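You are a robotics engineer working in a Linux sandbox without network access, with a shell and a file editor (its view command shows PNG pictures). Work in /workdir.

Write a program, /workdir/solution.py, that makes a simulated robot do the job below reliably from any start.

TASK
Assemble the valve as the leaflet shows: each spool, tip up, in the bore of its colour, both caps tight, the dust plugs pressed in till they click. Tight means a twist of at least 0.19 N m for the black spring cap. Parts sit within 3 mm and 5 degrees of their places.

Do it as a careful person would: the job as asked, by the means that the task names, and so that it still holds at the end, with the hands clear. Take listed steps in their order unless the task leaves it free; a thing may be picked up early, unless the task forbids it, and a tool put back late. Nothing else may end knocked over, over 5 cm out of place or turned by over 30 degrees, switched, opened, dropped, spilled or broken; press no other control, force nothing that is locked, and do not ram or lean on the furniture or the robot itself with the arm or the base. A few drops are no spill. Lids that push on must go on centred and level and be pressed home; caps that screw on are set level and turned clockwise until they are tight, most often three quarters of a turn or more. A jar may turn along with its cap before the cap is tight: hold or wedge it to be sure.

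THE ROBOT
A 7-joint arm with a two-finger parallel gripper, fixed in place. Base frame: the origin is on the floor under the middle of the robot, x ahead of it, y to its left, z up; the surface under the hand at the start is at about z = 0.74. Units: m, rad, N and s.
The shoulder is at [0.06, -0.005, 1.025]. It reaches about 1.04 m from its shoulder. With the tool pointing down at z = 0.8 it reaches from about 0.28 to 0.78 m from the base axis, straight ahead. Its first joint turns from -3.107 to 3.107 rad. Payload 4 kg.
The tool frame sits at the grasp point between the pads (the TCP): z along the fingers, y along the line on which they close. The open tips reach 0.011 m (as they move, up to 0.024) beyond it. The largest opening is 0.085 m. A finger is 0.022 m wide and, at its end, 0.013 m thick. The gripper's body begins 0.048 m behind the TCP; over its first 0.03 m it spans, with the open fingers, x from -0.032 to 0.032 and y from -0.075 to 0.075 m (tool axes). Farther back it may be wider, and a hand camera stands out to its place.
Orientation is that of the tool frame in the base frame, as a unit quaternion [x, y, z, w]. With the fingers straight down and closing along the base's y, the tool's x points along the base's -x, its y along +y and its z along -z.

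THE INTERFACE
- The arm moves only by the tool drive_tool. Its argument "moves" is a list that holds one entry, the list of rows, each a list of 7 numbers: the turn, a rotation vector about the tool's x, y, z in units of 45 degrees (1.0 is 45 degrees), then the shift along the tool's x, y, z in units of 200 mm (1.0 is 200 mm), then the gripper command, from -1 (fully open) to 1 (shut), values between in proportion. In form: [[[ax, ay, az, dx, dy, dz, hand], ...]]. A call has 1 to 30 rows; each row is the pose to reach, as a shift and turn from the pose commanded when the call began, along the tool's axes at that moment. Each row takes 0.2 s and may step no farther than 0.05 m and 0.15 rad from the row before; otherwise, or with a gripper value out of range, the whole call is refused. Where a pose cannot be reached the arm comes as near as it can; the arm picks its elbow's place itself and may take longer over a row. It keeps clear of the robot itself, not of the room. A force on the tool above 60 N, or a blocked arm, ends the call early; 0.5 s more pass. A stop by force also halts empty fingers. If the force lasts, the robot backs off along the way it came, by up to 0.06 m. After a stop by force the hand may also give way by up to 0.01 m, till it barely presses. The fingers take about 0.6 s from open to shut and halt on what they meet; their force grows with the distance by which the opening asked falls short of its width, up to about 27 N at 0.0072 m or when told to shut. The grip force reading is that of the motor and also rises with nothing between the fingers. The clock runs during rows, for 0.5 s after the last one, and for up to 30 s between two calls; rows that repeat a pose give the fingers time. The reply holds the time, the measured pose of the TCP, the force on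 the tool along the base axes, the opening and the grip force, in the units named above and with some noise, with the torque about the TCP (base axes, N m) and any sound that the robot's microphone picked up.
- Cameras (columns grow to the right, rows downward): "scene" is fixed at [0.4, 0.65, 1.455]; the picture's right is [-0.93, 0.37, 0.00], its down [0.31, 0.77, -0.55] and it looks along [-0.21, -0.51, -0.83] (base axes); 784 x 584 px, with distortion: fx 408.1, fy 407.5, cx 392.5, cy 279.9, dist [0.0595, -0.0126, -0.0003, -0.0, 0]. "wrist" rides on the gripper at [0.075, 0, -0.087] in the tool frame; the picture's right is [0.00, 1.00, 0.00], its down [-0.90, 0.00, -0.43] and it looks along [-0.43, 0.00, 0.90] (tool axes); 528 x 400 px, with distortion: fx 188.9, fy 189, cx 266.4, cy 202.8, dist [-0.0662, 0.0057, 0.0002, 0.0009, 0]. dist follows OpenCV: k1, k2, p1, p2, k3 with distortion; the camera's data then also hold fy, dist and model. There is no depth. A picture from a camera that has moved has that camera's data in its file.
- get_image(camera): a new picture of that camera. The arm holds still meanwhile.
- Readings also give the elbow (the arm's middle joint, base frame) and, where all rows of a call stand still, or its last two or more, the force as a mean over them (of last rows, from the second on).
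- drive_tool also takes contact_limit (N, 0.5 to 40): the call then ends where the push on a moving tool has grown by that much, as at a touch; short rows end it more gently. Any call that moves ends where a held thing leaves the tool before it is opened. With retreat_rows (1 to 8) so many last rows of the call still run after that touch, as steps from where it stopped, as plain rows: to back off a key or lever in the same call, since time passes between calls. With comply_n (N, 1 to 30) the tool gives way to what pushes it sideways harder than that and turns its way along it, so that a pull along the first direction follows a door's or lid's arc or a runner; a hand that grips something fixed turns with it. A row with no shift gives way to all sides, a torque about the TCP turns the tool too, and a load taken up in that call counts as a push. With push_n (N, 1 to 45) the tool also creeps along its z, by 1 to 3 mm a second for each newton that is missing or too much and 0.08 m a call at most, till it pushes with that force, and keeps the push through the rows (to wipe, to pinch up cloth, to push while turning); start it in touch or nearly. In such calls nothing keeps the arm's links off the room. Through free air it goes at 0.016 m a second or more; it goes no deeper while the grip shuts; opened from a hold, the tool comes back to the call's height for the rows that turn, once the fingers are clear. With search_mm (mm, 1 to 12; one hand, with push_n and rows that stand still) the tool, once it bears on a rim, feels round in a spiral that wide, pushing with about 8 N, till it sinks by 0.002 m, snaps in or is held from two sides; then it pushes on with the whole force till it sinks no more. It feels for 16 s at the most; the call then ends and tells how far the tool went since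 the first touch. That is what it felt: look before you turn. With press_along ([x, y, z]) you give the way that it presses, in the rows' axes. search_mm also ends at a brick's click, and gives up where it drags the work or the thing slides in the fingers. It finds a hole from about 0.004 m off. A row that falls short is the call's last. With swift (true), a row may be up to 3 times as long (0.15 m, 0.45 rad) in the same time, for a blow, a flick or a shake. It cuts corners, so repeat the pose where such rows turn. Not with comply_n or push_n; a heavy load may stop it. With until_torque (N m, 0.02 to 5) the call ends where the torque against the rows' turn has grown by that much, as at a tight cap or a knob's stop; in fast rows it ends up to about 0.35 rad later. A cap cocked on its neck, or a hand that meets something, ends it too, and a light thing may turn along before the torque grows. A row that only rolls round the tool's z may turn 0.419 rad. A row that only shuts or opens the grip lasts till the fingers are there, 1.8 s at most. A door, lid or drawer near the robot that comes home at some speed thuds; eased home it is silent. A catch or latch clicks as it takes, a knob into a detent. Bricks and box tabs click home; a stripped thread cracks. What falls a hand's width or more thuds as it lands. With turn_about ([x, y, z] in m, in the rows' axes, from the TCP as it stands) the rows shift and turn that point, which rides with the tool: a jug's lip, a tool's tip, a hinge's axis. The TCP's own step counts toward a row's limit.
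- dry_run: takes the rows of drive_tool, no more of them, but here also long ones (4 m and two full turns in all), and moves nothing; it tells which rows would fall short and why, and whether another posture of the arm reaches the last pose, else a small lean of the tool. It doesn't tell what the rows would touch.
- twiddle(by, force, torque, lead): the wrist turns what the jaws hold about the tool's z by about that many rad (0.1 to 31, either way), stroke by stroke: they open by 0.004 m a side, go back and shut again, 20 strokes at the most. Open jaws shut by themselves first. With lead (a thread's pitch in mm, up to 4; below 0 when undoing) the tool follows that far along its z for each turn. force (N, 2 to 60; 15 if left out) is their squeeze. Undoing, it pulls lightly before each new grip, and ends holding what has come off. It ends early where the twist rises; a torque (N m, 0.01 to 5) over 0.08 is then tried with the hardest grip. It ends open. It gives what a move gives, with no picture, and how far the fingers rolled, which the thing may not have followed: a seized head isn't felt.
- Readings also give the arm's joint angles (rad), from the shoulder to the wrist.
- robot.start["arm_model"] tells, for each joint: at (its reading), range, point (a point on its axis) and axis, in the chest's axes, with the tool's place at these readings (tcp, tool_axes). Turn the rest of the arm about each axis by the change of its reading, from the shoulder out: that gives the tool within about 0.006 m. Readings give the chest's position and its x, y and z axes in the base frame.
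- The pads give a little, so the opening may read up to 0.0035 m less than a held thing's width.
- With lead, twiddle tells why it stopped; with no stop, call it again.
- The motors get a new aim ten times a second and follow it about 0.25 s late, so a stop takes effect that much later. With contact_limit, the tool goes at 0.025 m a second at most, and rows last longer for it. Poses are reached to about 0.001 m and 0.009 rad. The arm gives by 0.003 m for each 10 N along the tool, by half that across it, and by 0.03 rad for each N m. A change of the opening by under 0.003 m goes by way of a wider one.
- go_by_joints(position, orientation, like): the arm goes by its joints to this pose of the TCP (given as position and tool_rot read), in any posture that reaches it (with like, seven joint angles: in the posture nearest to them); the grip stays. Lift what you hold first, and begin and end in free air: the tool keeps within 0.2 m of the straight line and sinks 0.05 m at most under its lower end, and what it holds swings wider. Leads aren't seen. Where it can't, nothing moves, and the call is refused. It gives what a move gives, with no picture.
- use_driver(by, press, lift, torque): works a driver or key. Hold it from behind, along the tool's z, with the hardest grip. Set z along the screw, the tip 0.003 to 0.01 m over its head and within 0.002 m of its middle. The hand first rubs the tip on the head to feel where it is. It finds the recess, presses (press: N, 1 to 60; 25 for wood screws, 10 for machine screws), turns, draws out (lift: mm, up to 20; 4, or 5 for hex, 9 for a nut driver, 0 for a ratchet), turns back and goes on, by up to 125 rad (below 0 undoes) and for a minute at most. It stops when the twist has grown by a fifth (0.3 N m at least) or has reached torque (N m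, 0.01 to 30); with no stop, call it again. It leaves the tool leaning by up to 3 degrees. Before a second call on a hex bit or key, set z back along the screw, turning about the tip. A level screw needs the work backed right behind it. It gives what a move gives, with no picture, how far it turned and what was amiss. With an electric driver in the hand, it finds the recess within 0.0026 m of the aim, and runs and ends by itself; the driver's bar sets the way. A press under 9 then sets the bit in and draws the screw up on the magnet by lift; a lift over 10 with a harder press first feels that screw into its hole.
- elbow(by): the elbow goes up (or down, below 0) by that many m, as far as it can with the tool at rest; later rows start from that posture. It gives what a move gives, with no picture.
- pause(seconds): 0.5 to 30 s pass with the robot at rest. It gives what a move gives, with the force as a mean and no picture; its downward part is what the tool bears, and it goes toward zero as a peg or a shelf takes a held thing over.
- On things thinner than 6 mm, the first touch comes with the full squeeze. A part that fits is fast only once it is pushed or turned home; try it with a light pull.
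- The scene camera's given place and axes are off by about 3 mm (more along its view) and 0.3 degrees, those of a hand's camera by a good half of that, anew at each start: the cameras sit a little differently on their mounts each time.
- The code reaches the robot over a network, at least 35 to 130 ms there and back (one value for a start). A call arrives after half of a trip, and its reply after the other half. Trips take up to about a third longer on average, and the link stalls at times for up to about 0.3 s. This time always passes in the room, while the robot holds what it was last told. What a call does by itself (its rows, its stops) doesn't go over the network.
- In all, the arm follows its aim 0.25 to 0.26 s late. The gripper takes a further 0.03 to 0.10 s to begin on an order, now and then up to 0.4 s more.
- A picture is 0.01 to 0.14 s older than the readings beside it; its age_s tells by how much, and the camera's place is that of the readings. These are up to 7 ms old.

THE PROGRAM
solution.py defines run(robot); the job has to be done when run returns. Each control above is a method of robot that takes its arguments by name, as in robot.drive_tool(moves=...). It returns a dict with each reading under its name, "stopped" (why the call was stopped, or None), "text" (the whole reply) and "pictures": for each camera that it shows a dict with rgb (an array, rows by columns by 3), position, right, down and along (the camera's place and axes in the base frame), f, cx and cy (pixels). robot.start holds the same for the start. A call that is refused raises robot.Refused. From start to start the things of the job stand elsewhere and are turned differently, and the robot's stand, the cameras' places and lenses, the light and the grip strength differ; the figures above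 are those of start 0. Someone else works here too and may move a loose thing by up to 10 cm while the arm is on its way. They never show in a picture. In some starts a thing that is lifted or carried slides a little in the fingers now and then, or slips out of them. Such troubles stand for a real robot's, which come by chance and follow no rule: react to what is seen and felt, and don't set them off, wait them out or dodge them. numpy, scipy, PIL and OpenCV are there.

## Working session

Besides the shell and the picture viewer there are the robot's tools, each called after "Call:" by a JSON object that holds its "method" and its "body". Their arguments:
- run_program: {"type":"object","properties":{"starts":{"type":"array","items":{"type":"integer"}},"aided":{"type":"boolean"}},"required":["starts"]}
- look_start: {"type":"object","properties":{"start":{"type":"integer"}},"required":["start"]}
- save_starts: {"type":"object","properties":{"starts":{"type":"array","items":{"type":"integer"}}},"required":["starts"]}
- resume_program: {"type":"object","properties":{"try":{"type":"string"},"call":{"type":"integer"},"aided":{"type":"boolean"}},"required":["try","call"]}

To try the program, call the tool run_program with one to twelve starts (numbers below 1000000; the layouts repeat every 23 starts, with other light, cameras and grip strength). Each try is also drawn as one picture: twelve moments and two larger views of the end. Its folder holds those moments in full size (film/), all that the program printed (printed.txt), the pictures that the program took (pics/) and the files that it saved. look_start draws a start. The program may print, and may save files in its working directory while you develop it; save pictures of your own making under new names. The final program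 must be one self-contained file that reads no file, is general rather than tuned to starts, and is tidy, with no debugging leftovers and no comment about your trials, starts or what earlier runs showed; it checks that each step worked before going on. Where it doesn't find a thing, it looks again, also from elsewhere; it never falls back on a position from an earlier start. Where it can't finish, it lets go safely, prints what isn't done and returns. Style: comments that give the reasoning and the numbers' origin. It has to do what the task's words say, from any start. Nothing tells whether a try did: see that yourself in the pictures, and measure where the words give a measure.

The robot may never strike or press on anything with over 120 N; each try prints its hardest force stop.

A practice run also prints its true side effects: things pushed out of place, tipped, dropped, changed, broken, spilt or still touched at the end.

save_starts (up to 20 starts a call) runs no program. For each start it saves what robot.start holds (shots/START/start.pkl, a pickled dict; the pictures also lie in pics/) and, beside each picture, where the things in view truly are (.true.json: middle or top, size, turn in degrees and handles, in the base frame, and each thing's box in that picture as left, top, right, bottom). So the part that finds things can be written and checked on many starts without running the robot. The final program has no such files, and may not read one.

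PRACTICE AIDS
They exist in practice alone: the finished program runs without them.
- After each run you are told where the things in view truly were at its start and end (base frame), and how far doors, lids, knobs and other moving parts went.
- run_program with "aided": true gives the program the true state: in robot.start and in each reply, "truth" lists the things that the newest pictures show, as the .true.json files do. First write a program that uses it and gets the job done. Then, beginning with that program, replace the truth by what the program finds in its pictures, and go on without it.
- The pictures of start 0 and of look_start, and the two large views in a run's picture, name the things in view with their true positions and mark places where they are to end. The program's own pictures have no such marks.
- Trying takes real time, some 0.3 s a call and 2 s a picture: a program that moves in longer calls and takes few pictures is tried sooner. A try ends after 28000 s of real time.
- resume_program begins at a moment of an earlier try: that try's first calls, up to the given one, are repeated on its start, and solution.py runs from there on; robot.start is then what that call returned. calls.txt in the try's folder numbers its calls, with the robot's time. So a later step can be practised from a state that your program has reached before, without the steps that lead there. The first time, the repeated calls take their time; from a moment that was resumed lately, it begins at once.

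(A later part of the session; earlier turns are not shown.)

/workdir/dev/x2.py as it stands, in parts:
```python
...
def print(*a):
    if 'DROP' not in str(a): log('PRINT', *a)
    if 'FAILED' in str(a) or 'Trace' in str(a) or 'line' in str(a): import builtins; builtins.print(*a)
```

```bash
cd /workdir && cat src/50_arm.py src/60_plan.py
```

```text
# ---------------------------------------------------------------------------- the arm

SIDE_GIVE = 0.00015                 # m for each N across the tool, from the robot's description


class Trouble(Exception):
    """A step didn't work; the text says what was seen or felt."""


class Lost(Trouble):
    """A part doesn't show from any side."""


class Arm:
    """Turns goals in the base frame into rows, and keeps track of the commanded pose."""

    def __init__(self, robot):
        self.robot = robot
        self.reply = robot.start
        self.offset = np.zeros(3)   # by which the readings differ from the camera's places
        self.aim, self.aim_axes = self.pose()
        self.opening = FULL_OPENING
        self.gripped = None         # the width of what the fingers hold
        self.heard = ""

    def pose(self):
        return (np.array(self.reply["position"], float) - self.offset,
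                Rotation.from_quat(self.reply["tool_rot"]).as_matrix())

    def force(self):
        return np.array(self.reply.get("mean force", self.reply["wrist_force"]), float)

    def take_over(self, reply):
        """Go on from where a call left the tool that didn't end on its aim."""
        self.reply = reply
        self.aim, self.aim_axes = self.pose()

    def drive(self, poses, **options):
        """Run through poses (point, axes), one row each.  True if the tool got to the last."""
        command = float(np.clip(1 - 2 * self.opening / FULL_OPENING, -1, 1))
        for first in range(0, len(poses), 30):
            batch = poses[first:first + 30]
            rows = [[*(turn_between(self.aim_axes, axes) / (np.pi / 4)).tolist(),
                     *(self.aim_axes.T @ (point - self.aim) / 0.2).tolist(), command]
                    for point, axes in batch]
            self.reply = self.robot.drive_tool(moves=[rows], **options)
            self.heard += str(self.reply.get("heard", ""))
            stop, point, goal = self.reply["stopped"] or "", self.pose()[0], batch[-1][0]
            # The arm strays by up to 4 mm; more than that means the aim is no longer known.
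            arrived = not stop and np.linalg.norm(point - goal) < 0.012
            if "row's line" in stop:
                way = unit(goal - self.aim + 1e-9)
                self.aim = self.aim + way * ((point - self.aim) @ way)
            elif arrived:
                self.aim, self.aim_axes = batch[-1]
                if np.linalg.norm(point - goal) > 0.004:
                    self.aim = point
            else:
                self.take_over(self.reply)
            if self.gripped and ("left the tool" in stop or self.reply["grip_width"] < self.gripped / 2):
                self.gripped = None
                raise Trouble("it slipped out of the fingers")
            if not arrived:
                return False
        return True

    def line(self, point, axes=None, step=0.03, rest=0, **options):
        """Go straight to a pose in rows of `step`, then stand still for `rest` rows."""
        axes = self.aim_axes if axes is None else axes
        shift, spin = point - self.aim, turn_between(self.aim_axes, axes)
        count = int(np.ceil(max(np.linalg.norm(shift) / step, np.linalg.norm(spin) / 0.12, 0.5)))
        poses = [(self.aim + shift * t, self.aim_axes @ turn(spin * t))
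                 for t in np.arange(1, count + 1) / count]
        return self.drive(poses + poses[-1:] * rest, **options)

    def plumb(self, point, step=0.01, rest=0, **options):
        """Go up or down to a place, keeping over it as far as the arm's length allows."""
        count = int(np.ceil(abs(point[2] - self.aim[2]) / step + 1e-6))
        poses = [(within_reach(at_height(point, z), self.aim_axes), self.aim_axes)
                 for z in np.linspace(self.aim[2], point[2], count + 1)[1:]]
        return self.drive(poses + poses[-1:] * rest, **options)

    def route(self, point, heading, lean, height):
        """Poses that rise to `height`, cross over and come down on a pose.

        The heading is blended as the last joint's angle, so that joint never meets its end.  The
        hand crosses nearly upright, since a strong lean high up can fold the wrist to its limit.
        Start and end are eased, which spares a held part and lets the arm settle sooner.
        """
        start_heading, start_lean = heading_and_lean(self.aim_axes)
        joint = self.reply["joint angles"][6]
        up, down = ([[*place, spin, tilt], [*place[:2], max(place[2], CLEAR_TCP), spin, tilt],
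                     [*place[:2], max(place[2], height), spin, np.clip(tilt, -0.4, 0.4)]]
                    for place, spin, tilt in (
                        (self.aim, joint + wrap(swing(self.aim, start_heading) - joint), start_lean),
                        (point, swing(point, heading), lean)))
        corners = np.array(up + down[::-1])
        # Rows may be 0.05 m and 0.15 rad long; the bearing's own change takes up the rest.
        rows = np.max(np.abs(np.diff(corners, axis=0)) / [0.026, 0.026, 0.026, 0.11, 0.07], axis=1)
        marks = np.concatenate([[0], np.cumsum(np.ceil(rows - 0.05).clip(1e-6))])
        times = np.unique(np.concatenate([np.arange(1, marks[-1]), [0.3, marks[-1] - 0.3]]).clip(0))
        poses, last = [], (self.aim, self.aim_axes)
        for t in [*times, marks[-1]]:
            *place, spin, tilt = [np.interp(t, marks, column) for column in corners.T]
            axes = tool_axes(bearing(place) + SWING_MIDDLE + spin, tilt)
            place = within_reach(np.array(place), axes)
            shift, twist = place - last[0], turn_between(last[1], axes)
            count = int(max(np.linalg.norm(shift) / 0.048, np.linalg.norm(twist) / 0.145)) + 1
            poses += [(last[0] + shift * k / count, last[1] @ turn(twist * k / count))
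                      for k in range(1, count + 1)]
            last = (place, axes)
        return poses

    def travel(self, point, heading, lean, height):
        """Go to a pose by way of `height`, and let the arm settle.  True if it got there.

        All poses are planned for a raised elbow.  It wanders aside over many moves, so it is put
        back when the hand is empty and high, and whenever a pose isn't reached.
        """
        for again in (False, True):
            aside = (self.reply["elbow"] - SHOULDER) @ unit(np.cross(UP, wrist_at(*self.pose())))
            if again or abs(aside) > 0.08 and not self.gripped and self.aim[2] > CLEAR_HEIGHT:
                self.reply = self.robot.elbow(by=0.3)
            poses = self.route(point, heading, lean, height)
            if self.drive(poses + poses[-1:] * 3):
                return True
            if self.reply["stopped"] and "out of reach" not in self.reply["stopped"]:
                break
        return False

    def face_forward(self):
        """Turn the shoulder round if it faces away from the hand: its joints are then near their ends.

        With the upper arm upright, joints 1 and 3 share an axis, so the hand stays put meanwhile.
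        """
        direction = bearing(self.aim)
        if abs(wrap(self.reply["joint angles"][0] - direction)) > np.pi / 2:
            point = SHOULDER + turn(direction * UP) @ [FOREARM, 0, UPPER_ARM - WRIST_BEHIND_TCP]
            self.travel(point, direction + SWING_MIDDLE, 0.0, point[2])
            self.take_over(self.robot.go_by_joints(position=self.reply["position"], orientation=self.reply["tool_rot"],
                                                   like=[direction, 0, 0, np.pi / 2, 0, np.pi / 2, 0]))

    def set_opening(self, opening):
        """Open or shut the fingers on the spot; the call lasts till they are there."""
        self.opening, self.gripped = opening, None
        self.drive([(self.aim, self.aim_axes)])
        return self.reply["grip_width"]

    def centre(self, point, lever=np.zeros(3), axes=None, tolerance=0.0006, tries=3):
        """Bring a point that rides on the tool, `lever` from the TCP, to `point`.

        The joints stick and slip by up to a millimetre.  The readings show what is left, and it
        is put down to the aim, so that the next moves keep the correction.
        """
        axes = self.aim_axes if axes is None else axes
        goal = point - axes @ lever
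        if not self.line(goal, axes, step=0.006, rest=1, contact_limit=12) and "force" in str(self.reply["stopped"]):
            raise Trouble("something is in the hand's way")
        for _ in range(tries):
            tcp, axes = self.pose()
            miss = point - tcp - axes @ lever
            if np.hypot(*miss[:2]) < tolerance and abs(miss[2]) < 0.001:
                break
            self.aim = self.aim - 0.8 * miss
            self.line(goal, rest=1)

    def feel_down(self, force):
        """Let the arm feel round for a hole under the held part and push the part in."""
        self.drive([(self.aim, self.aim_axes)] * 5, push_n=force, search_mm=3,
                   press_along=(self.aim_axes.T @ -UP).tolist())
        self.aim = self.pose()[0]

    def ease(self):
        """Give way to what pushes the hand aside."""
        self.line(self.aim, rest=3)
        self.line(self.aim + SIDE_GIVE * at_height(self.force(), 0.0), rest=1)


# ---------------------------------------------------------------------------- grips

# How the pads take each kind: its width there; the heights over its foot at which the tips may
# end, the best first; and how far from its foot it is taken when it lies.  The heights leave room
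# for the seat: a spool sinks 74 mm into its bore, and a plug's tips stay over its flange.  A lying
# part is taken so that its foot, not a pad, meets the table when it is stood up.
Hold = namedtuple("Hold", "width heights station")
HOLDS = {**{kind: Hold(0.022, [0.077], 0.062) for kind in SPOOLS.values()},
         RING: Hold(0.031, [0.002, 0.0045], 0.018), SPRING: Hold(0.029, [0.005, 0.017], 0.021),
         CAP: Hold(0.044, [0.026, 0.036], 0.034), PLUG: Hold(0.016, [0.012, 0.016], 0.024)}
PAD_HALF_WIDTH = 0.011
LEANS = np.radians([0, -2.5, 2.5, -7, 7, -14, 14, -21, 21, -28, 28, -35, 35])
# A part is turned by a quarter when it is taken leaning one way and set down leaning the other.
TURNING_LEANS = np.radians([-50, -45, -41, 41, 45, 50])
MOST_LEAN = np.radians(57.5)        # beyond that the hand meets the table
SWINGS = np.linspace(-SWING_LIMIT, SWING_LIMIT, 37)

Grip = namedtuple("Grip", "point heading lean opening room")


@lru_cache(maxsize=None)
def hand_skin(opening):
    """Points on the hand's boxes, 4 mm apart on the pads and 10 mm or more elsewhere."""
    points = []
    for index, box in enumerate(hand_boxes(opening)):
        counts = np.ceil(2 * box.half / (0.004 if index < 2 else 0.010)).clip(1, 10).astype(int) + 1
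        grid = np.stack(np.meshgrid(*(np.linspace(-1, 1, n) for n in counts)), axis=-1).reshape(-1, 3)
        points.append(box.centre + grid[np.abs(grid).max(axis=1) == 1] * box.half)
    return np.concatenate(points)


def room_for_hand(point, axes, opening, obstacles):
    """The least distance from the hand to anything.

    Everything here is widest at its foot, so the way straight down to a pose has no less room.
    """
    skin = hand_skin(round(opening, 3))
    points = point + skin @ axes.T
    room = points[skin[:, 2] < -0.02, 2].min() - TABLE_Z
    for box in obstacles:
        if box_distance(box, point) < 0.3:
            room = min(room, box_distance(box, points).min())
    return room


def reachable(point, axes):
    """Whether the arm, elbow up, gets to a pose and up from it with every joint well inside its range."""
    if np.linalg.norm(wrist_at(point + 0.05 * UP, axes)) > WRIST_REACH + 0.002:
        return False
    for z in (point[2], max(point[2], CLEAR_TCP)):
        wrist = wrist_at(within_reach(at_height(point, z), axes), axes)
        if np.hypot(*wrist[:2]) < WRIST_NEAREST:
            return False
        span, hinge = np.linalg.norm(wrist), unit(np.cross(UP, wrist))
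        droop = np.arccos((span ** 2 + FOREARM ** 2 - UPPER_ARM ** 2) / (2 * span * FOREARM))
        forearm = turn(droop * hinge) @ wrist / span
        bend, pivot = np.arccos(forearm @ axes[:, 2]), unit(np.cross(forearm, axes[:, 2]) + 1e-9)
        # A nearly straight wrist spins its joints; 2.04 rad is its limit; the last joint needs a margin.
        if not (0.3 < bend < 1.9 and pivot @ hinge > -0.2 and -pivot @ axes[:, 1] > np.cos(np.radians(150))):
            return False
    return True


def roomiest(choices, obstacles, failed, suits=lambda point, axes: True):
    """Of (cost, point, heading, lean, opening), the cheapest that suits, once want of room is priced in.

    A pose like one that has `failed` costs more, and after two such failures isn't tried again.
    """
    best, least = None, np.inf
    for cost, point, heading, lean, opening in sorted(choices, key=lambda choice: choice[0]):
        if cost >= least:
            break
        axes = tool_axes(heading, lean)
        failures = sum(apart(grip.point, point) < 0.03 and abs(np.sin(heading - grip.heading)) < 0.4
                       for grip in failed)
        # The hand is steadier with the arm not fully stretched.
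        stretch = np.linalg.norm(wrist_at(point + 0.05 * UP, axes)) - WRIST_REACH
        cost += 50 * max(stretch + 0.012, 0) + 0.5 * failures
        if cost < least and failures < 2 and abs(swing(point, heading)) < SWING_LIMIT + 0.3 \
                and reachable(point, axes):
            room = room_for_hand(point, axes, opening, obstacles)
            # Room counts up to 8 mm, and far more below the 2.5 mm that the arm may stray.
            cost += 150 * max(0.008 - room, 0) + 1500 * max(0.0025 - room, 0)
            if cost < least and suits(point, axes):
                best, least = Grip(point, heading, lean, opening, room), cost
    return best


def upright_lean(axis):
    """The lean of the hand at which a part stands upright whose axis is given in the tool's frame."""
    return np.arctan2(-axis[0], -axis[2])


def setting_down(kind, axis):
    """The hand's lean that sets a held part down best, and the quarter turns it then lacks."""
    options = [(quarters, wrap(upright_lean(axis) - tilt))
               for quarters, tilt in ((0, 0), (1, kind.tilts[0]), (1, -kind.tilts[0]), (2, np.pi))]
    return next((lean, quarters) for quarters, lean in options if abs(lean) < MOST_LEAN)


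def plan_grip(part, obstacles, failed):
    """How to take a part: fingers down if it stands and there is room and reach, else leaning."""
    width, heights, station = HOLDS[part.kind]
    leans, headings = LEANS, bearing(part.foot) + SWING_MIDDLE + SWINGS
    tips = [part.at(height) for height in heights]
    if not part.upright():
        leans, width = np.append(LEANS, TURNING_LEANS), 2 * part.kind.radius
        tips = [part.at(min(0.016, part.kind.height - 0.002))]
    if part.lying():
        # The tips go 13 mm under its axis, or nearly down to what it lies on.  By an end it can
        # only be moved into the open, not stood up.
        headings = np.arctan2(part.axis[1], part.axis[0]) + np.array([0, np.pi])
        tips = [at_height(axis, max(axis[2] - min(0.013, part.kind.radius - 0.002), part.bottom() + 0.001))
                for axis in map(part.at, (station, 0.1 * part.kind.height, 0.9 * part.kind.height))]
    choices = []
    for lean, heading, (rank, tip), offset, gap in product(
            leans, headings, enumerate(tips), (0, -0.005, 0.005), (0.008, 0.003)):
        axes = tool_axes(heading, lean)
        later, quarters = setting_down(part.kind, part.axis @ axes)
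        if lean and offset or part.lying() and rank and not quarters:
            continue
        # A part is best turned upright by equal leans at taking and at setting down.
        cost = (4 * abs(lean) if part.upright() else 2 * max(abs(lean), abs(later)) + 4 * quarters) \
            + 0.15 * abs(swing(tip, heading)) + 0.8 * rank + 0.5 * (gap < 0.005) + 0.9 * bool(offset)
        # A leaning pad meets the part near its lower corner, so that it still covers some height.
        offset += 0.75 * PAD_HALF_WIDTH * np.sin(2 * lean)
        rise = (PAD_HALF_WIDTH - abs(offset)) * abs(np.sin(lean))
        point = tip + rise * UP - axes @ [offset, 0, tip_reach(width)]
        choices.append((cost, point, heading, lean, min(width + 2 * gap, FULL_OPENING)))
    return roomiest(choices, obstacles, failed)


def plan_placing(held, foot, obstacles, failed):
    """How to hold the hand so that a held part, known in the tool's frame, stands at `foot`."""
    lean, choices = upright_lean(held.axis), []
    for spin in SWINGS:
        heading = bearing(foot) + SWING_MIDDLE + spin
        choices.append((0.15 * abs(spin), foot - tool_axes(heading, lean) @ held.foot, heading, lean,
                        HOLDS[held.kind].width + 0.010))
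    return roomiest(choices, obstacles, failed)


def plan_parking(held, bench, near, failed):
    """How to set a held part down on free table, as upright as its grip allows."""
    lean, quarters = setting_down(held.kind, held.axis)
    obstacles, choices = bench.obstacles(), []

    def can_go_on(point, axes):
        """What is still to be turned must lie so that the next grip turns it further."""
        part = held.carried(point, axes)
        grip = plan_grip(part, obstacles, failed)
        return grip and grip.room > 0.008 and \
            setting_down(part.kind, part.axis @ tool_axes(grip.heading, grip.lean))[1] < max(quarters, 1)

    for spot, clearance in zip(*bench.free_spots()):
        # 0.5 m from the shoulder the hand can lean both ways; 0.1 m of clearance lets it.
        cost = 2 * apart(spot, near) + 6 * abs(apart(spot, SHOULDER) - 0.5) + 40 * max(0.1 - clearance, 0)
        for spin in SWINGS[::2]:
            heading = bearing(spot) + SWING_MIDDLE + spin
            part = held.carried(np.zeros(3), tool_axes(heading, lean))
            choices.append((cost + 0.15 * abs(spin), at_height(spot - part.middle, TABLE_Z - part.bottom()),
                            heading, lean, min(2 * held.kind.radius + 0.012, FULL_OPENING)))
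    return roomiest(choices, obstacles, failed, can_go_on)


def plan_sweep(part, bench):
    """Where to set the shut fingers, and how to move them, to push a part toward free table in easy reach."""
    obstacles, spots = bench.obstacles(part), bench.free_spots()[0]
    skin = part.foot + np.concatenate([part.kind.radius * CIRCLE[::4] + height * UP for height in
                                       np.linspace(0, part.kind.height, 6)]) @ part.axes.T
    lengths = np.arange(0.0, 0.17, 0.02)
    best, least = None, np.inf
    for way in CIRCLE[::2]:
        rooms = [min(box_distance(box, skin + length * way).min() for box in obstacles) for length in lengths]
        free = lengths[np.minimum.accumulate(rooms) > min(rooms[0], 0) - 0.002]
        costs = [min(apart(spot, end) for spot in spots) + max(apart(end, SHOULDER) - 0.62, 0) + 0.2 * length
                 for length in free for end in [part.middle + length * way]]
        # The shut tips are 13 mm thick from their middle, and come down 6 mm behind the part.
        back = next(back for back in np.arange(0.02, 0.1, 0.002)
                    if box_distance(part.box(), part.middle - back * way) > 0.019)
        # Pushing off the part's middle turns it, but may be all that a wall leaves room for.
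        for aside, lean, quarter in product((0, -0.012, 0.012), (0, -0.25, 0.25, -0.5, 0.5), range(4)):
            extra = 0.02 * abs(lean) + 4 * abs(aside)
            if min(costs[1:], default=np.inf) + extra >= least:
                continue
            heading = np.arctan2(way[1], way[0]) + quarter * np.pi / 2
            axes = tool_axes(heading, lean)
            point = at_height(part.middle - back * way + aside * np.cross(UP, way),
                              part.bottom() + 0.003 + PAD_HALF_WIDTH * abs(lean)) - tip_reach(0.0) * axes[:, 2]
            for length, cost in zip(free, costs):
                place = point + (length + 0.006 * (length > 0)) * way
                if abs(swing(place, heading)) > SWING_LIMIT or not reachable(place, axes) or \
                        room_for_hand(place, axes, 0.0, obstacles + [part.box()] * int(length == 0)) < 0.002:
                    break
                if length and cost + extra < least:
                    best, least = (point, heading, lean, place), cost + extra
    return best
```

```bash
cd /workdir && cat src/70_job.py; cat build.sh
```

```text
# ---------------------------------------------------------------------------- the job

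# Places of the hand camera in the valve's frame (u, v, z), its heading against u and its lean.
# The high ones show the table; the low ones, turned a quarter apart, calibrate the camera; the
# last ones look behind the valve and toward the table's ends for a thing that is missing.
OVERVIEWS = [(0.25, 0.02, 1.11, -90, -0.05), (0.0, -0.11, 1.08, -90, -0.25), (-0.25, 0.02, 1.11, -90, -0.05)]
CLOSE_VIEWS = [(-0.07, -0.05, 0.99, 15, 0), (-0.02, 0.0, 0.97, -55, 0),
               (0.02, 0.07, 0.99, -125, 0), (0.06, -0.05, 0.98, -195, 0)]
SIDE_VIEWS = [(-0.15, -0.03, 0.99, 0, 0.35), (0.15, -0.03, 0.99, -180, 0.35)]
MORE_VIEWS = [[(-0.10, 0.12, 1.08, -90, -0.3), (0.10, 0.12, 1.08, -90, -0.3)],
              [(0.38, -0.05, 1.06, -45, 0), (0.25, -0.15, 1.04, -135, -0.2)],
              [(-0.25, -0.15, 1.04, -45, -0.2), (-0.38, -0.05, 1.06, -135, 0)]]

CAP_PITCH, CAP_ROLL = 2.0, 6 * np.pi        # mm and rad: a cap sinks by 6 mm in three turns
CAP_TORQUE = 0.3                            # the 0.19 N m asked for, and a margin for rubbing and noise

# The leaflet's steps in its order.
STEPS = [(SPOOLS[colour], bore, f"the {colour} bore") for colour, bore in BORES.items()] \
    + [(kind, bore, f"the {colour} bore") for kind in (RING, SPRING, CAP) for colour, bore in BORES.items()] \
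    + [(PLUG, port, f"port {number}") for number, port in enumerate(PORTS, 1)]


class Job:
    def __init__(self, robot):
        self.robot, self.arm = robot, Arm(robot)
        self.mount = np.zeros(6)
        self.bench = None
        self.held = None            # the part in the fingers, in the tool's frame
        self.failed = []            # poses of the hand that didn't work
        origin, axes = View(robot.start["pictures"]["wrist"]).given
        tcp, tool = self.arm.pose()
        self.camera_place, self.camera_axes = (origin - tcp) @ tool, tool.T @ axes

    # ---- looking

    def look(self):
        """A picture from the hand; the tool's pose in it follows from the camera's."""
        view = View(self.robot.get_image(camera="wrist")["pictures"]["wrist"], self.mount)
        axes = view.given[1] @ self.camera_axes.T
        view.hold(view.given[0] - axes @ self.camera_place, axes, self.arm.reply["grip_width"])
        view.reading = self.arm.pose()
        return view

    def look_from(self, valve, u, v, z, heading, lean):
        heading = valve.yaw + valve.side * np.radians(heading)
        camera = valve.place(u, v, z)
        heading -= swing(camera, heading) - np.clip(swing(camera, heading), -SWING_LIMIT, SWING_LIMIT)
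        self.go(camera - tool_axes(heading, lean) @ self.camera_place, heading, lean)
        return self.look()

    def find_valve(self):
        """The valve by its painted rings: in the start's pictures, else in a sweep over the table."""
        score, valve = max((spot_valve(View(picture)) for picture in self.robot.start["pictures"].values()),
                           key=lambda found: found[0])
        for direction in np.radians([45, 10, -25, -60, 80]):
            if score > PAINT_CONTRAST:
                break
            place = at_height(SHOULDER, 1.08) + 0.5 * np.array([np.cos(direction), np.sin(direction), 0])
            self.go(place, direction + SWING_MIDDLE, -0.4)
            score, valve = spot_valve(self.look())
        if score <= PAINT_CONTRAST:
            raise Trouble("the valve is nowhere in sight")
        return valve

    def match_readings(self, views):
        """The readings and the camera's places differ by a level shift; turning the hand shows it."""
        terms = np.concatenate([np.hstack([view.reading[1], -np.eye(3)[:, :2]]) for view in views])
        gaps = np.concatenate([view.given[0] - view.reading[0] for view in views])
        solution = np.linalg.lstsq(terms, gaps, rcond=None)[0]
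        self.camera_place = solution[:3]
        self.arm.offset += at_height(solution[3:], 0.0)
        self.camera_axes = Rotation.from_matrix(
            [view.reading[1].T @ view.given[1] for view in views]).mean().as_matrix()

    def survey(self):
        """Find the valve, calibrate the hand camera on it, and chart the table."""
        self.arm.set_opening(FULL_OPENING)
        self.arm.face_forward()
        valve = self.find_valve()
        views = [self.look_from(valve, *place) for place in OVERVIEWS]
        valve = spot_valve(views[1])[1] or valve
        views += [self.look_from(valve, *place) for place in CLOSE_VIEWS]
        self.match_readings(views)
        # The mount is good to 2 mm and 0.2 degrees.  The ports tell which way round the valve is.
        spread = [0.002] * 3 + [0.003] * 3 + [0.01, 0.01, 0.05]
        valve, mount, _ = max((fit_valve(views[3:], Valve(valve.middle, valve.yaw, side), self.mount, spread)
                               for side in (1, -1)), key=lambda fit: fit[2])
        valve, mount, match = fit_valve(views, valve, mount, spread)
        if match < 0.7:
            raise Trouble("the valve's rings and ports don't show clearly")
        self.mount, self.bench = mount, Bench(valve)
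        self.bench.chart(views)
        self.bench.search(views)

    def seek(self, kind):
        """Look over the whole table, from more and more places, till none of the kind is missing."""
        self.arm.opening = FULL_OPENING
        views = []
        for places in [OVERVIEWS] + MORE_VIEWS:
            views += [self.look_from(self.bench.valve, *place) for place in places]
            self.bench.update(views)
            if self.bench.missing(kind) <= 0:
                return

    # ---- taking and setting down

    def go(self, point, heading, lean):
        """Travel to a pose, high enough for the hand and what hangs from it to pass over everything."""
        hang = 0.025
        if self.held:
            ends = self.held.foot, self.held.at(self.held.kind.height)
            turning = abs(lean - heading_and_lean(self.arm.aim_axes)[1]) > 0.2
            hang = max(hang, *np.linalg.norm(ends, axis=1)) + turning * self.held.kind.radius
        height = self.bench.clear_height(self.arm.aim, point) if self.bench else CLEAR_HEIGHT
        if not self.arm.travel(point, heading, lean, height + hang):
            self.failed.append(Grip(point, heading, lean, self.arm.opening, 0.0))
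            raise Trouble(f"the arm didn't get to its place ({self.arm.reply['stopped'] or 'it fell short'})")

    def choose(self, kind):
        """The part to take next and its grip, if any: one of that kind, or what hems such a one in."""
        bench = self.bench
        if bench.missing(kind) > 0:
            self.seek(kind)
        parts = sorted((part for part in bench.loose if part.kind is kind),
                       key=lambda part: (not part.upright(), apart(part.foot, bench.valve.middle)))
        # One that has fallen onto the valve is in the others' way.
        parts = [part for part in parts if bench.ground(part.middle) > VALVE_TOP - 0.01] or parts
        neighbours = [other for part in parts for other in bench.loose
                      if other.kind.round and other.kind is not kind
                      and box_distance(other.box(), part.middle) < part.kind.radius + 0.04]
        for part in parts + sorted(neighbours, key=lambda other: -other.bottom()):
            covered = any(other.kind.round and other.bottom() > part.bottom() + 0.004
                          and apart(other.middle, part.middle) < other.kind.radius + part.kind.radius
                          for other in bench.loose)
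            grip = None if covered else plan_grip(part, bench.obstacles(part), self.failed)
            if grip and grip.room > 0:
                return part, grip
        if not parts:
            raise Lost("it is nowhere in sight")
        return parts[0], None

    def sweep(self, part):
        """Push a part that has no room round it out into the open, slowly, so that it doesn't roll on."""
        arm, plan = self.arm, plan_sweep(part, self.bench)
        if not plan:
            raise Trouble("there is no room for the fingers round it")
        start, heading, lean, end = plan
        arm.opening = 0.0
        self.go(at_height(start, max(CLEAR_HEIGHT, start[2] + 0.05)), heading, lean)
        arm.centre(arm.aim, tolerance=0.001, tries=1)
        if arm.plumb(start, contact_limit=6):
            arm.line(end, step=0.004, rest=3, contact_limit=8)
            arm.line(arm.aim + 0.004 * unit(start - end))
        self.rise()
        self.bench.loose.remove(part)

    def take(self, part, grip):
        """Grip a loose part and lift it.  False if it isn't as planned for, seen from nearer."""
        arm, bench = self.arm, self.bench
        arm.opening = grip.opening
        point, heading = grip.point, grip.heading
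        self.go(at_height(point, max(CLEAR_HEIGHT, point[2] + 0.05)), heading, grip.lean)
        for height in (0.045, 0.0):
            view = self.look()
            before, part = part, bench.examine(view, part)
            bench.update([view], but=part)
            if not part or apart(part.middle, before.middle) > 0.005 or part.axis @ before.axis < 0.98 \
                    or abs(part.axis[2] - before.axis[2]) > 0.1:
                return False
            spin = np.arcsin(np.cross(before.axis, part.axis)[2]) if part.lying() else 0.0
            point, heading = part.middle + turn(spin * UP) @ (point - before.middle), heading + spin
            axes = tool_axes(heading, grip.lean)
            if room_for_hand(point, axes, grip.opening, bench.obstacles(part)) < min(grip.room, 0.002) - 0.002:
                return False
            arm.centre(within_reach(at_height(point, arm.aim[2]), axes), axes=axes, tolerance=0.001, tries=1)
            if not (arm.plumb(point + max(height, 0.012) * UP, rest=3 * (height > 0), contact_limit=6)
                    and (height or arm.line(point, step=0.004, contact_limit=6))):
                self.failed.append(grip)
                raise Trouble("the hand touched something on its way down")
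        arm.centre(point, tolerance=0.0008, tries=2)
        width, usual = arm.set_opening(0.0), HOLDS[part.kind].width
        if abs(width - usual + 0.001) > (0.003 if part.upright() else 0.007):
            arm.set_opening(grip.opening)
            self.failed.append(grip)
            raise Trouble(f"the fingers shut to {width * 1000:.0f} mm, not {usual * 1000:.0f}")
        bench.loose.remove(part)
        # Shutting centres the part between the pads, and squares a lying one to them.
        held = part.relative_to(*arm.pose())
        square = turn(np.cross(held.axis, unit(held.axis * [1, 0, 1])))
        self.held, arm.gripped = Part(part.kind, held.foot * [1, 0, 1], square @ held.axes), width
        if not arm.plumb(arm.aim + 0.03 * UP, step=0.006, contact_limit=15):
            self.failed.append(grip)
            self.let_go(grip.opening)
            raise Trouble("it doesn't come up with a light pull")
        return True

    def fetch(self, kind):
        """Get a part of the kind into the fingers, upright and held firmly enough to be fitted."""
        for _ in range(8):
            part, grip = self.choose(kind)
            if not grip:
                self.sweep(part)
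            elif self.take(part, grip):
                # A leaning pad covers too little of a ring to keep it level on the spool.
                if part.kind is kind and not part.aslant() and not (kind is RING and abs(grip.lean) > 0.17):
                    return
                if not part.upright() and setting_down(part.kind, self.held.axis)[1]:
                    self.failed.append(grip)        # so that it isn't laid down just there again
                self.park()
        raise Trouble("it couldn't be taken upright")

    def follow_slide(self):
        """See how far the held part has slid down between the pads."""
        view = self.look()
        part = self.held.carried(view.tcp, view.tool)
        stays = fit_part([view], part, [0.0004, 0.0004, 0, 0, 0, 0])
        slid = max((fit_part([view], part.raised(-slide), [0.0004, 0.0004, 0.003, 0, 0, 0])
                    for slide in np.arange(0, 0.024, 0.004)), key=lambda fit: fit.match)
        if slid.match > max(stays.match + 0.1, 0.45):
            self.held = part.raised(slid.foot[2] - part.foot[2]).relative_to(view.tcp, view.tool)

    def held_now(self):
        return self.held.carried(*self.arm.pose())

    def lower(self, z, step, force):
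        """Lower the held part till its lowest point is at z.  False if it meets something first."""
        return self.arm.line(self.arm.aim + (z - self.held_now().bottom()) * UP, step=step, contact_limit=force)

    def let_go(self, opening):
        """Open the fingers and rise clear; returns the part as it stood in them."""
        part, self.held = self.held_now(), None
        self.arm.set_opening(opening)
        self.rise()
        return part

    def rise(self):
        """Take the open fingers straight up from round a part."""
        arm = self.arm
        arm.plumb(arm.aim + 0.03 * UP, step=0.008)
        arm.plumb(at_height(arm.aim, max(CLEAR_TCP, arm.aim[2] + 0.005)), step=0.025, rest=2)

    def park(self):
        """Set the held part down on free table, upright if its grip allows."""
        grip = plan_parking(self.held, self.bench, self.arm.aim, self.failed)
        if not grip:
            raise Trouble("there is no free place to set it down")
        self.go(grip.point + 0.04 * UP, grip.heading, grip.lean)
        self.follow_slide()
        if self.lower(TABLE_Z + 0.008, 0.005, 4):
            self.lower(TABLE_Z - 0.004, 0.001, 2.5)
        part = self.let_go(grip.opening)
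        self.bench.loose.append(part.resting_on(TABLE_Z))

    # ---- fitting

    def is_home(self, within):
        """Whether the held part is down on its seat; if it seems short, it may have slid.

        A plug is home when it has clicked.
        """
        if self.held.kind is PLUG:
            return "snap" in self.arm.heard
        home = SEATS[self.held.kind].home
        if self.held_now().foot[2] > home + 0.002:
            self.arm.ease()
            self.follow_slide()
        return self.held_now().foot[2] <= home + within

    def fit(self, place):
        """Feed the held part into its place, let it go, and see that it is there."""
        arm, bench, kind = self.arm, self.bench, self.held.kind
        rim, home, push = SEATS[kind]
        seat = bench.valve.place(*place, home)
        grip = plan_placing(self.held, seat, bench.obstacles(), self.failed)
        if not grip or grip.room < 0:
            raise Trouble("the hand, holding it so, has no room at the valve")
        for _ in range(3):
            self.go(grip.point + (rim - home + 0.025) * UP, grip.heading, grip.lean)
            self.follow_slide()
            arm.centre(at_height(seat, rim + 0.003), self.held.foot)
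            arm.heard = ""
            # Slowly past the rim and onto the seat, since a stop takes effect a quarter second late.
            if self.lower(rim - 0.003, 0.0015, 3) and self.lower(home + 0.003, 0.004, push):
                self.lower(home - 0.004, 0.001, push if kind is PLUG else 3)
            if self.is_home(0.002):
                break
            # Once pushed firmly, a part that seems a little short has slid; the picture will tell.
            arm.feel_down(max(push + 5, 10))
            if self.is_home(0.006):
                break
            arm.plumb(arm.aim + (rim + 0.025 - self.held_now().foot[2]) * UP, step=0.006, rest=2)
        else:
            raise Trouble("it stops short of its seat")
        self.let_go(grip.opening)
        self.inspect(Part(kind, seat))

    def inspect(self, part):
        """See that a part sits at its place: from where the hand is and, in doubt, from two sides."""
        bench = self.bench
        blockers = [other.box() for other in bench.fitted]
        for places in (None, SIDE_VIEWS):
            views = [self.look_from(bench.valve, *place) for place in places] if places else [self.look()]
            fits = [fit_part(views, part.raised(lift), [0.0007, 0.0007, 0.003, 0, 0, 0], blockers)
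                    for lift in (0, 0.006, 0.012)]
            seen = max(fits, key=lambda fit: fit.match + 0.1 * (fit is fits[0]))
            if seen.match > (0.35 if places else 0.5) and seen.foot[2] < part.foot[2] + 0.0025:
                bench.fitted.append(part)
                return
        raise Trouble("it isn't seen at its seat")

    def screw(self, angle, **options):
        """Turn the cap between the fingers by an angle, or till it stops.  Gives the roll and the stop."""
        sense, rolled, stop = np.sign(angle), 0.0, ""
        for _ in range(4):          # a call makes six strokes, some two turns
            self.arm.take_over(self.robot.twiddle(by=sense * min(abs(angle) - rolled, CAP_ROLL + 4), force=25,
                                                  lead=sense * CAP_PITCH, **options))
            rolled, stop = rolled + abs(self.arm.reply["fingers rolled"]), self.arm.reply["stopped"] or ""
            if stop or rolled > abs(angle) - 0.5:
                break
        return rolled, stop

    def tighten(self):
        """Screw down the cap that rests on its thread, with the hand upright on the bore's axis."""
        arm, bench = self.arm, self.bench
        cap = bench.fitted.pop()
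        bench.loose.append(cap)     # till it is tight
        point = cap.at(HOLDS[CAP].heights[0] + tip_reach(HOLDS[CAP].width))
        opening = arm.opening = HOLDS[CAP].width + 0.012
        self.go(at_height(point, CLEAR_TCP), bearing(point) + SWING_MIDDLE, 0.0)
        arm.centre(at_height(point, arm.aim[2]), tolerance=0.001, tries=1)
        if not arm.plumb(point, contact_limit=6):
            raise Trouble("the hand touched it on the way down")
        arm.centre(point, tolerance=0.0005)
        rolled, stop = self.screw(2.5 * CAP_ROLL, torque=CAP_TORQUE)
        tight = "torque asked for" in stop
        # One that binds a turn early or never is cocked on its neck: it comes off to be set anew.
        screwed = tight and rolled > CAP_ROLL - 2 * np.pi
        if not screwed:
            self.screw(-min(rolled, CAP_ROLL) - np.pi)
        arm.set_opening(opening)
        self.rise()
        if not screwed:
            raise Trouble(f"it {'bound' if tight else 'was still loose'} after {rolled / (2 * np.pi):.1f} turns")
        bench.loose.remove(cap)
        bench.fitted.append(cap)

    # ---- the whole

    def regroup(self, kind):
        """After a trouble: empty the hand, raise it, and see where everything is now."""
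        if self.held and self.arm.gripped:
            self.park()
            return
        self.held = None
        self.rise()
        self.seek(kind)

    def step(self, kind, place):
        for attempt in range(8):
            try:
                if not self.bench:
                    self.survey()
                elif attempt:
                    self.regroup(kind)
                self.fetch(kind)
                self.fit(place)
                if kind is CAP:
                    self.tighten()
                return
            except (Trouble, self.robot.Refused) as trouble:
                print(f"{kind.name}: {trouble}")
                if isinstance(trouble, Lost) and attempt > 1:
                    break
        raise Trouble(f"the {kind.name} couldn't be fitted")

    def withdraw(self):
        """Leave with the hand empty and well clear.  A held part is first lowered till it rests."""
        arm = self.arm
        if self.held and arm.gripped:
            with suppress(Trouble):
                self.park()
        if self.held and arm.gripped:
            with suppress(Trouble):
                self.lower(TABLE_Z - 0.004, 0.003, 3)
            arm.set_opening(min(2 * self.held.kind.radius + 0.012, FULL_OPENING))
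        self.rise()
        arm.plumb(at_height(arm.aim, max(arm.aim[2], CLEAR_TCP + 0.08)), step=0.025, rest=2)

    def run(self):
        steps = list(STEPS)
        try:
            while steps:
                self.step(*steps[0][:2])
                steps.pop(0)
            print("The valve is assembled.")
        except Trouble as trouble:
            print(f"Stopped: {trouble}.  Not done:", ", ".join(f"{kind.name} at {name}" for kind, _, name in steps))
        self.withdraw()


def run(robot):
    Job(robot).run()
#!/bin/sh
cd /workdir; if [ "$1" = final ]; then cat src/*.py > solution.py; else cat src/*.py dev/wrap.py $1 > solution.py; fi; python3 -m py_compile solution.py && wc -l solution.py
```

```bash
cd /workdir && python3 dev/ep.py 25 86 | tail -30; python3 dev/t17.py 25:86:54,55,56:cap 25:27:39,40,41:spring 25:80:13,14,15:yellow
```

```text
107 YELLOW SPOOL: DROP[308 704 1001] seek found[pool 314 729 753 U m0.98] 141take(pool,lean-14,room56) FIT (T19 473,445,811 t0)

232 WIPER RING: DROP[420 442 920] seek (T28 328,441,744 t0) found[ring 327 441 740 U m0.58] 270take(ring,lean-14,room8) PARK (T33 210,493,784 t0) 311take(ring,lean0,room46) FIT (T37 474,445,864 t0)

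357 SPRING: DROP[415 501 915] seek (T41 507,529,755 t180) found[ring 506 529 740 U m0.99] 395take(ring,lean0,room16) FIT (T47 416,501,859 t180)

469 SPRING CAP: DROP[402 409 945] seek (T54 472,252,780 t90) found[ cap 490 232 779 L m0.94] 529take( cap,lean0,room39) FIT (T64 416,501,858 t0)

683 SPRING CAP: PARK DROP[473 444 948] seek (T70 438,408,852 t0) seek !!_choose_Lost('it_is_nowhere_in_sig seek seek !!_choose_Lost('it_is_nowhere_in_sig FAILED

1040 DUST PLUG: DROP[590 341 936] seek (T108 603,373,750 t100) found[plug 598 362 752 L m0.95] 1079take(plug,lean0,room18) FIT (T113 368,465,863 t0)

1124 DUST PLUG: !the_fingers_shut_to_0_mm,_not_16') seek (T117 565,86,752 t0) found[plug 564 86 740 U m1.00] 1160take(plug,lean0,room35) FIT (T122 405,433,862 t0) !it_stops_short_of_its_seat') PARK (T125 210,491,793 t0) 1273take(plug,lean0,room57) FIT

1325 DUST PLUG: PARK PARK DROP[438 400 902] seek (T139 634,125,750 t100) found[plug 640 115 752 L m1.00] 1454take(plug,lean-50,room19) PARK 1504take(plug,lean0,room63) FIT !the_arm_didn't_get_to_its_place_(it PARK (T147 210,493,792 t9) 1559take(plug,lean0,room58) FIT (T150 439,400,864 t0)
25:86:54,55,56:cap truth [([0.472, 0.252, 0.78], 90, -138.0), ([0.65, 0.267, 0.767], 0, 23.0)]
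  cand [647.99 270.26 795.  ] spring cap mid[649.55 267.94 767.5 ] tilt0 az62 m0.99 s2.00 0.5s
  cand [650.11 268.14 762.  ] spring cap mid[649.55 267.94 767.5 ] tilt0 az62 m0.99 s2.00 0.7s
  cand [775.39 -13.94 795.  ] spring cap mid[766.99 -28.98 761.7 ] tilt90 az16 m0.24 s1.00 1.1s
  cand [722.38 -67.   795.  ] spring cap mid[710.67 -75.13 761.7 ] tilt90 az57 m0.19 s1.00 1.3s
25:27:39,40,41:spring truth [([0.487, 0.359, 0.859], 0, -8.0), ([0.189, 0.376, 0.754], 90, 131.0)]
  cand [191.31 375.89 755.  ] spring mid[191.71 376.22 754.3 ] tilt90 az154 m0.47 s3.00 0.8s
25:80:13,14,15:yellow truth [([0.795, -0.127, 0.751], 90, 20.0)]
  cand [753.79 -49.18 835.35] yellow spool mid[751.84 -44.26 790.  ] tilt0 az87 m0.34 s1.00 0.4s
  cand [750.79 -46.18 845.  ] yellow spool mid[751.37 -44.12 790.  ] tilt0 az71 m0.27 s1.00 0.5s
  cand [777.8  -85.17 751.  ] yellow spool mid[777.8  -85.17 801.  ] tilt0 az0 m0.00 s0.00 0.6s
  cand [777.8  -85.17 751.  ] yellow spool mid[777.8  -85.17 801.  ] tilt0 az0 m0.00 s0.00 0.7s
```

```bash
cd /workdir && ./build.sh final && awk 'length>120{print FILENAME": "FNR": "length}' solution.py; grep -n -i -E "truth|open\(|pickle|debug|trial|start [0-9]|layout|run 0|TODO" solution.py; grep -n "print" solution.py; python3 - <<'E'
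import ast,re
s=open('/workdir/solution.py').read(); t=ast.parse(s)
names=[n.name for n in ast.walk(t) if isinstance(n,(ast.FunctionDef,ast.ClassDef))]+[x.id for n in t.body if isinstance(n,ast.Assign) for tt in n.targets for x in ast.walk(tt) if isinstance(x,ast.Name)]
print([n for n in names if len(re.findall(r'\b'+n+r'\b',s))<2])
E
md5sum solution.py
```

```text
1626 solution.py
1595:                print(f"{kind.name}: {trouble}")
1619:            print("The valve is assembled.")
1621:            print(f"Stopped: {trouble}.  Not done:", ", ".join(f"{kind.name} at {name}" for kind, _, name in steps))
[]
73888184f966726581f3cb38ba7b0349  solution.py
```

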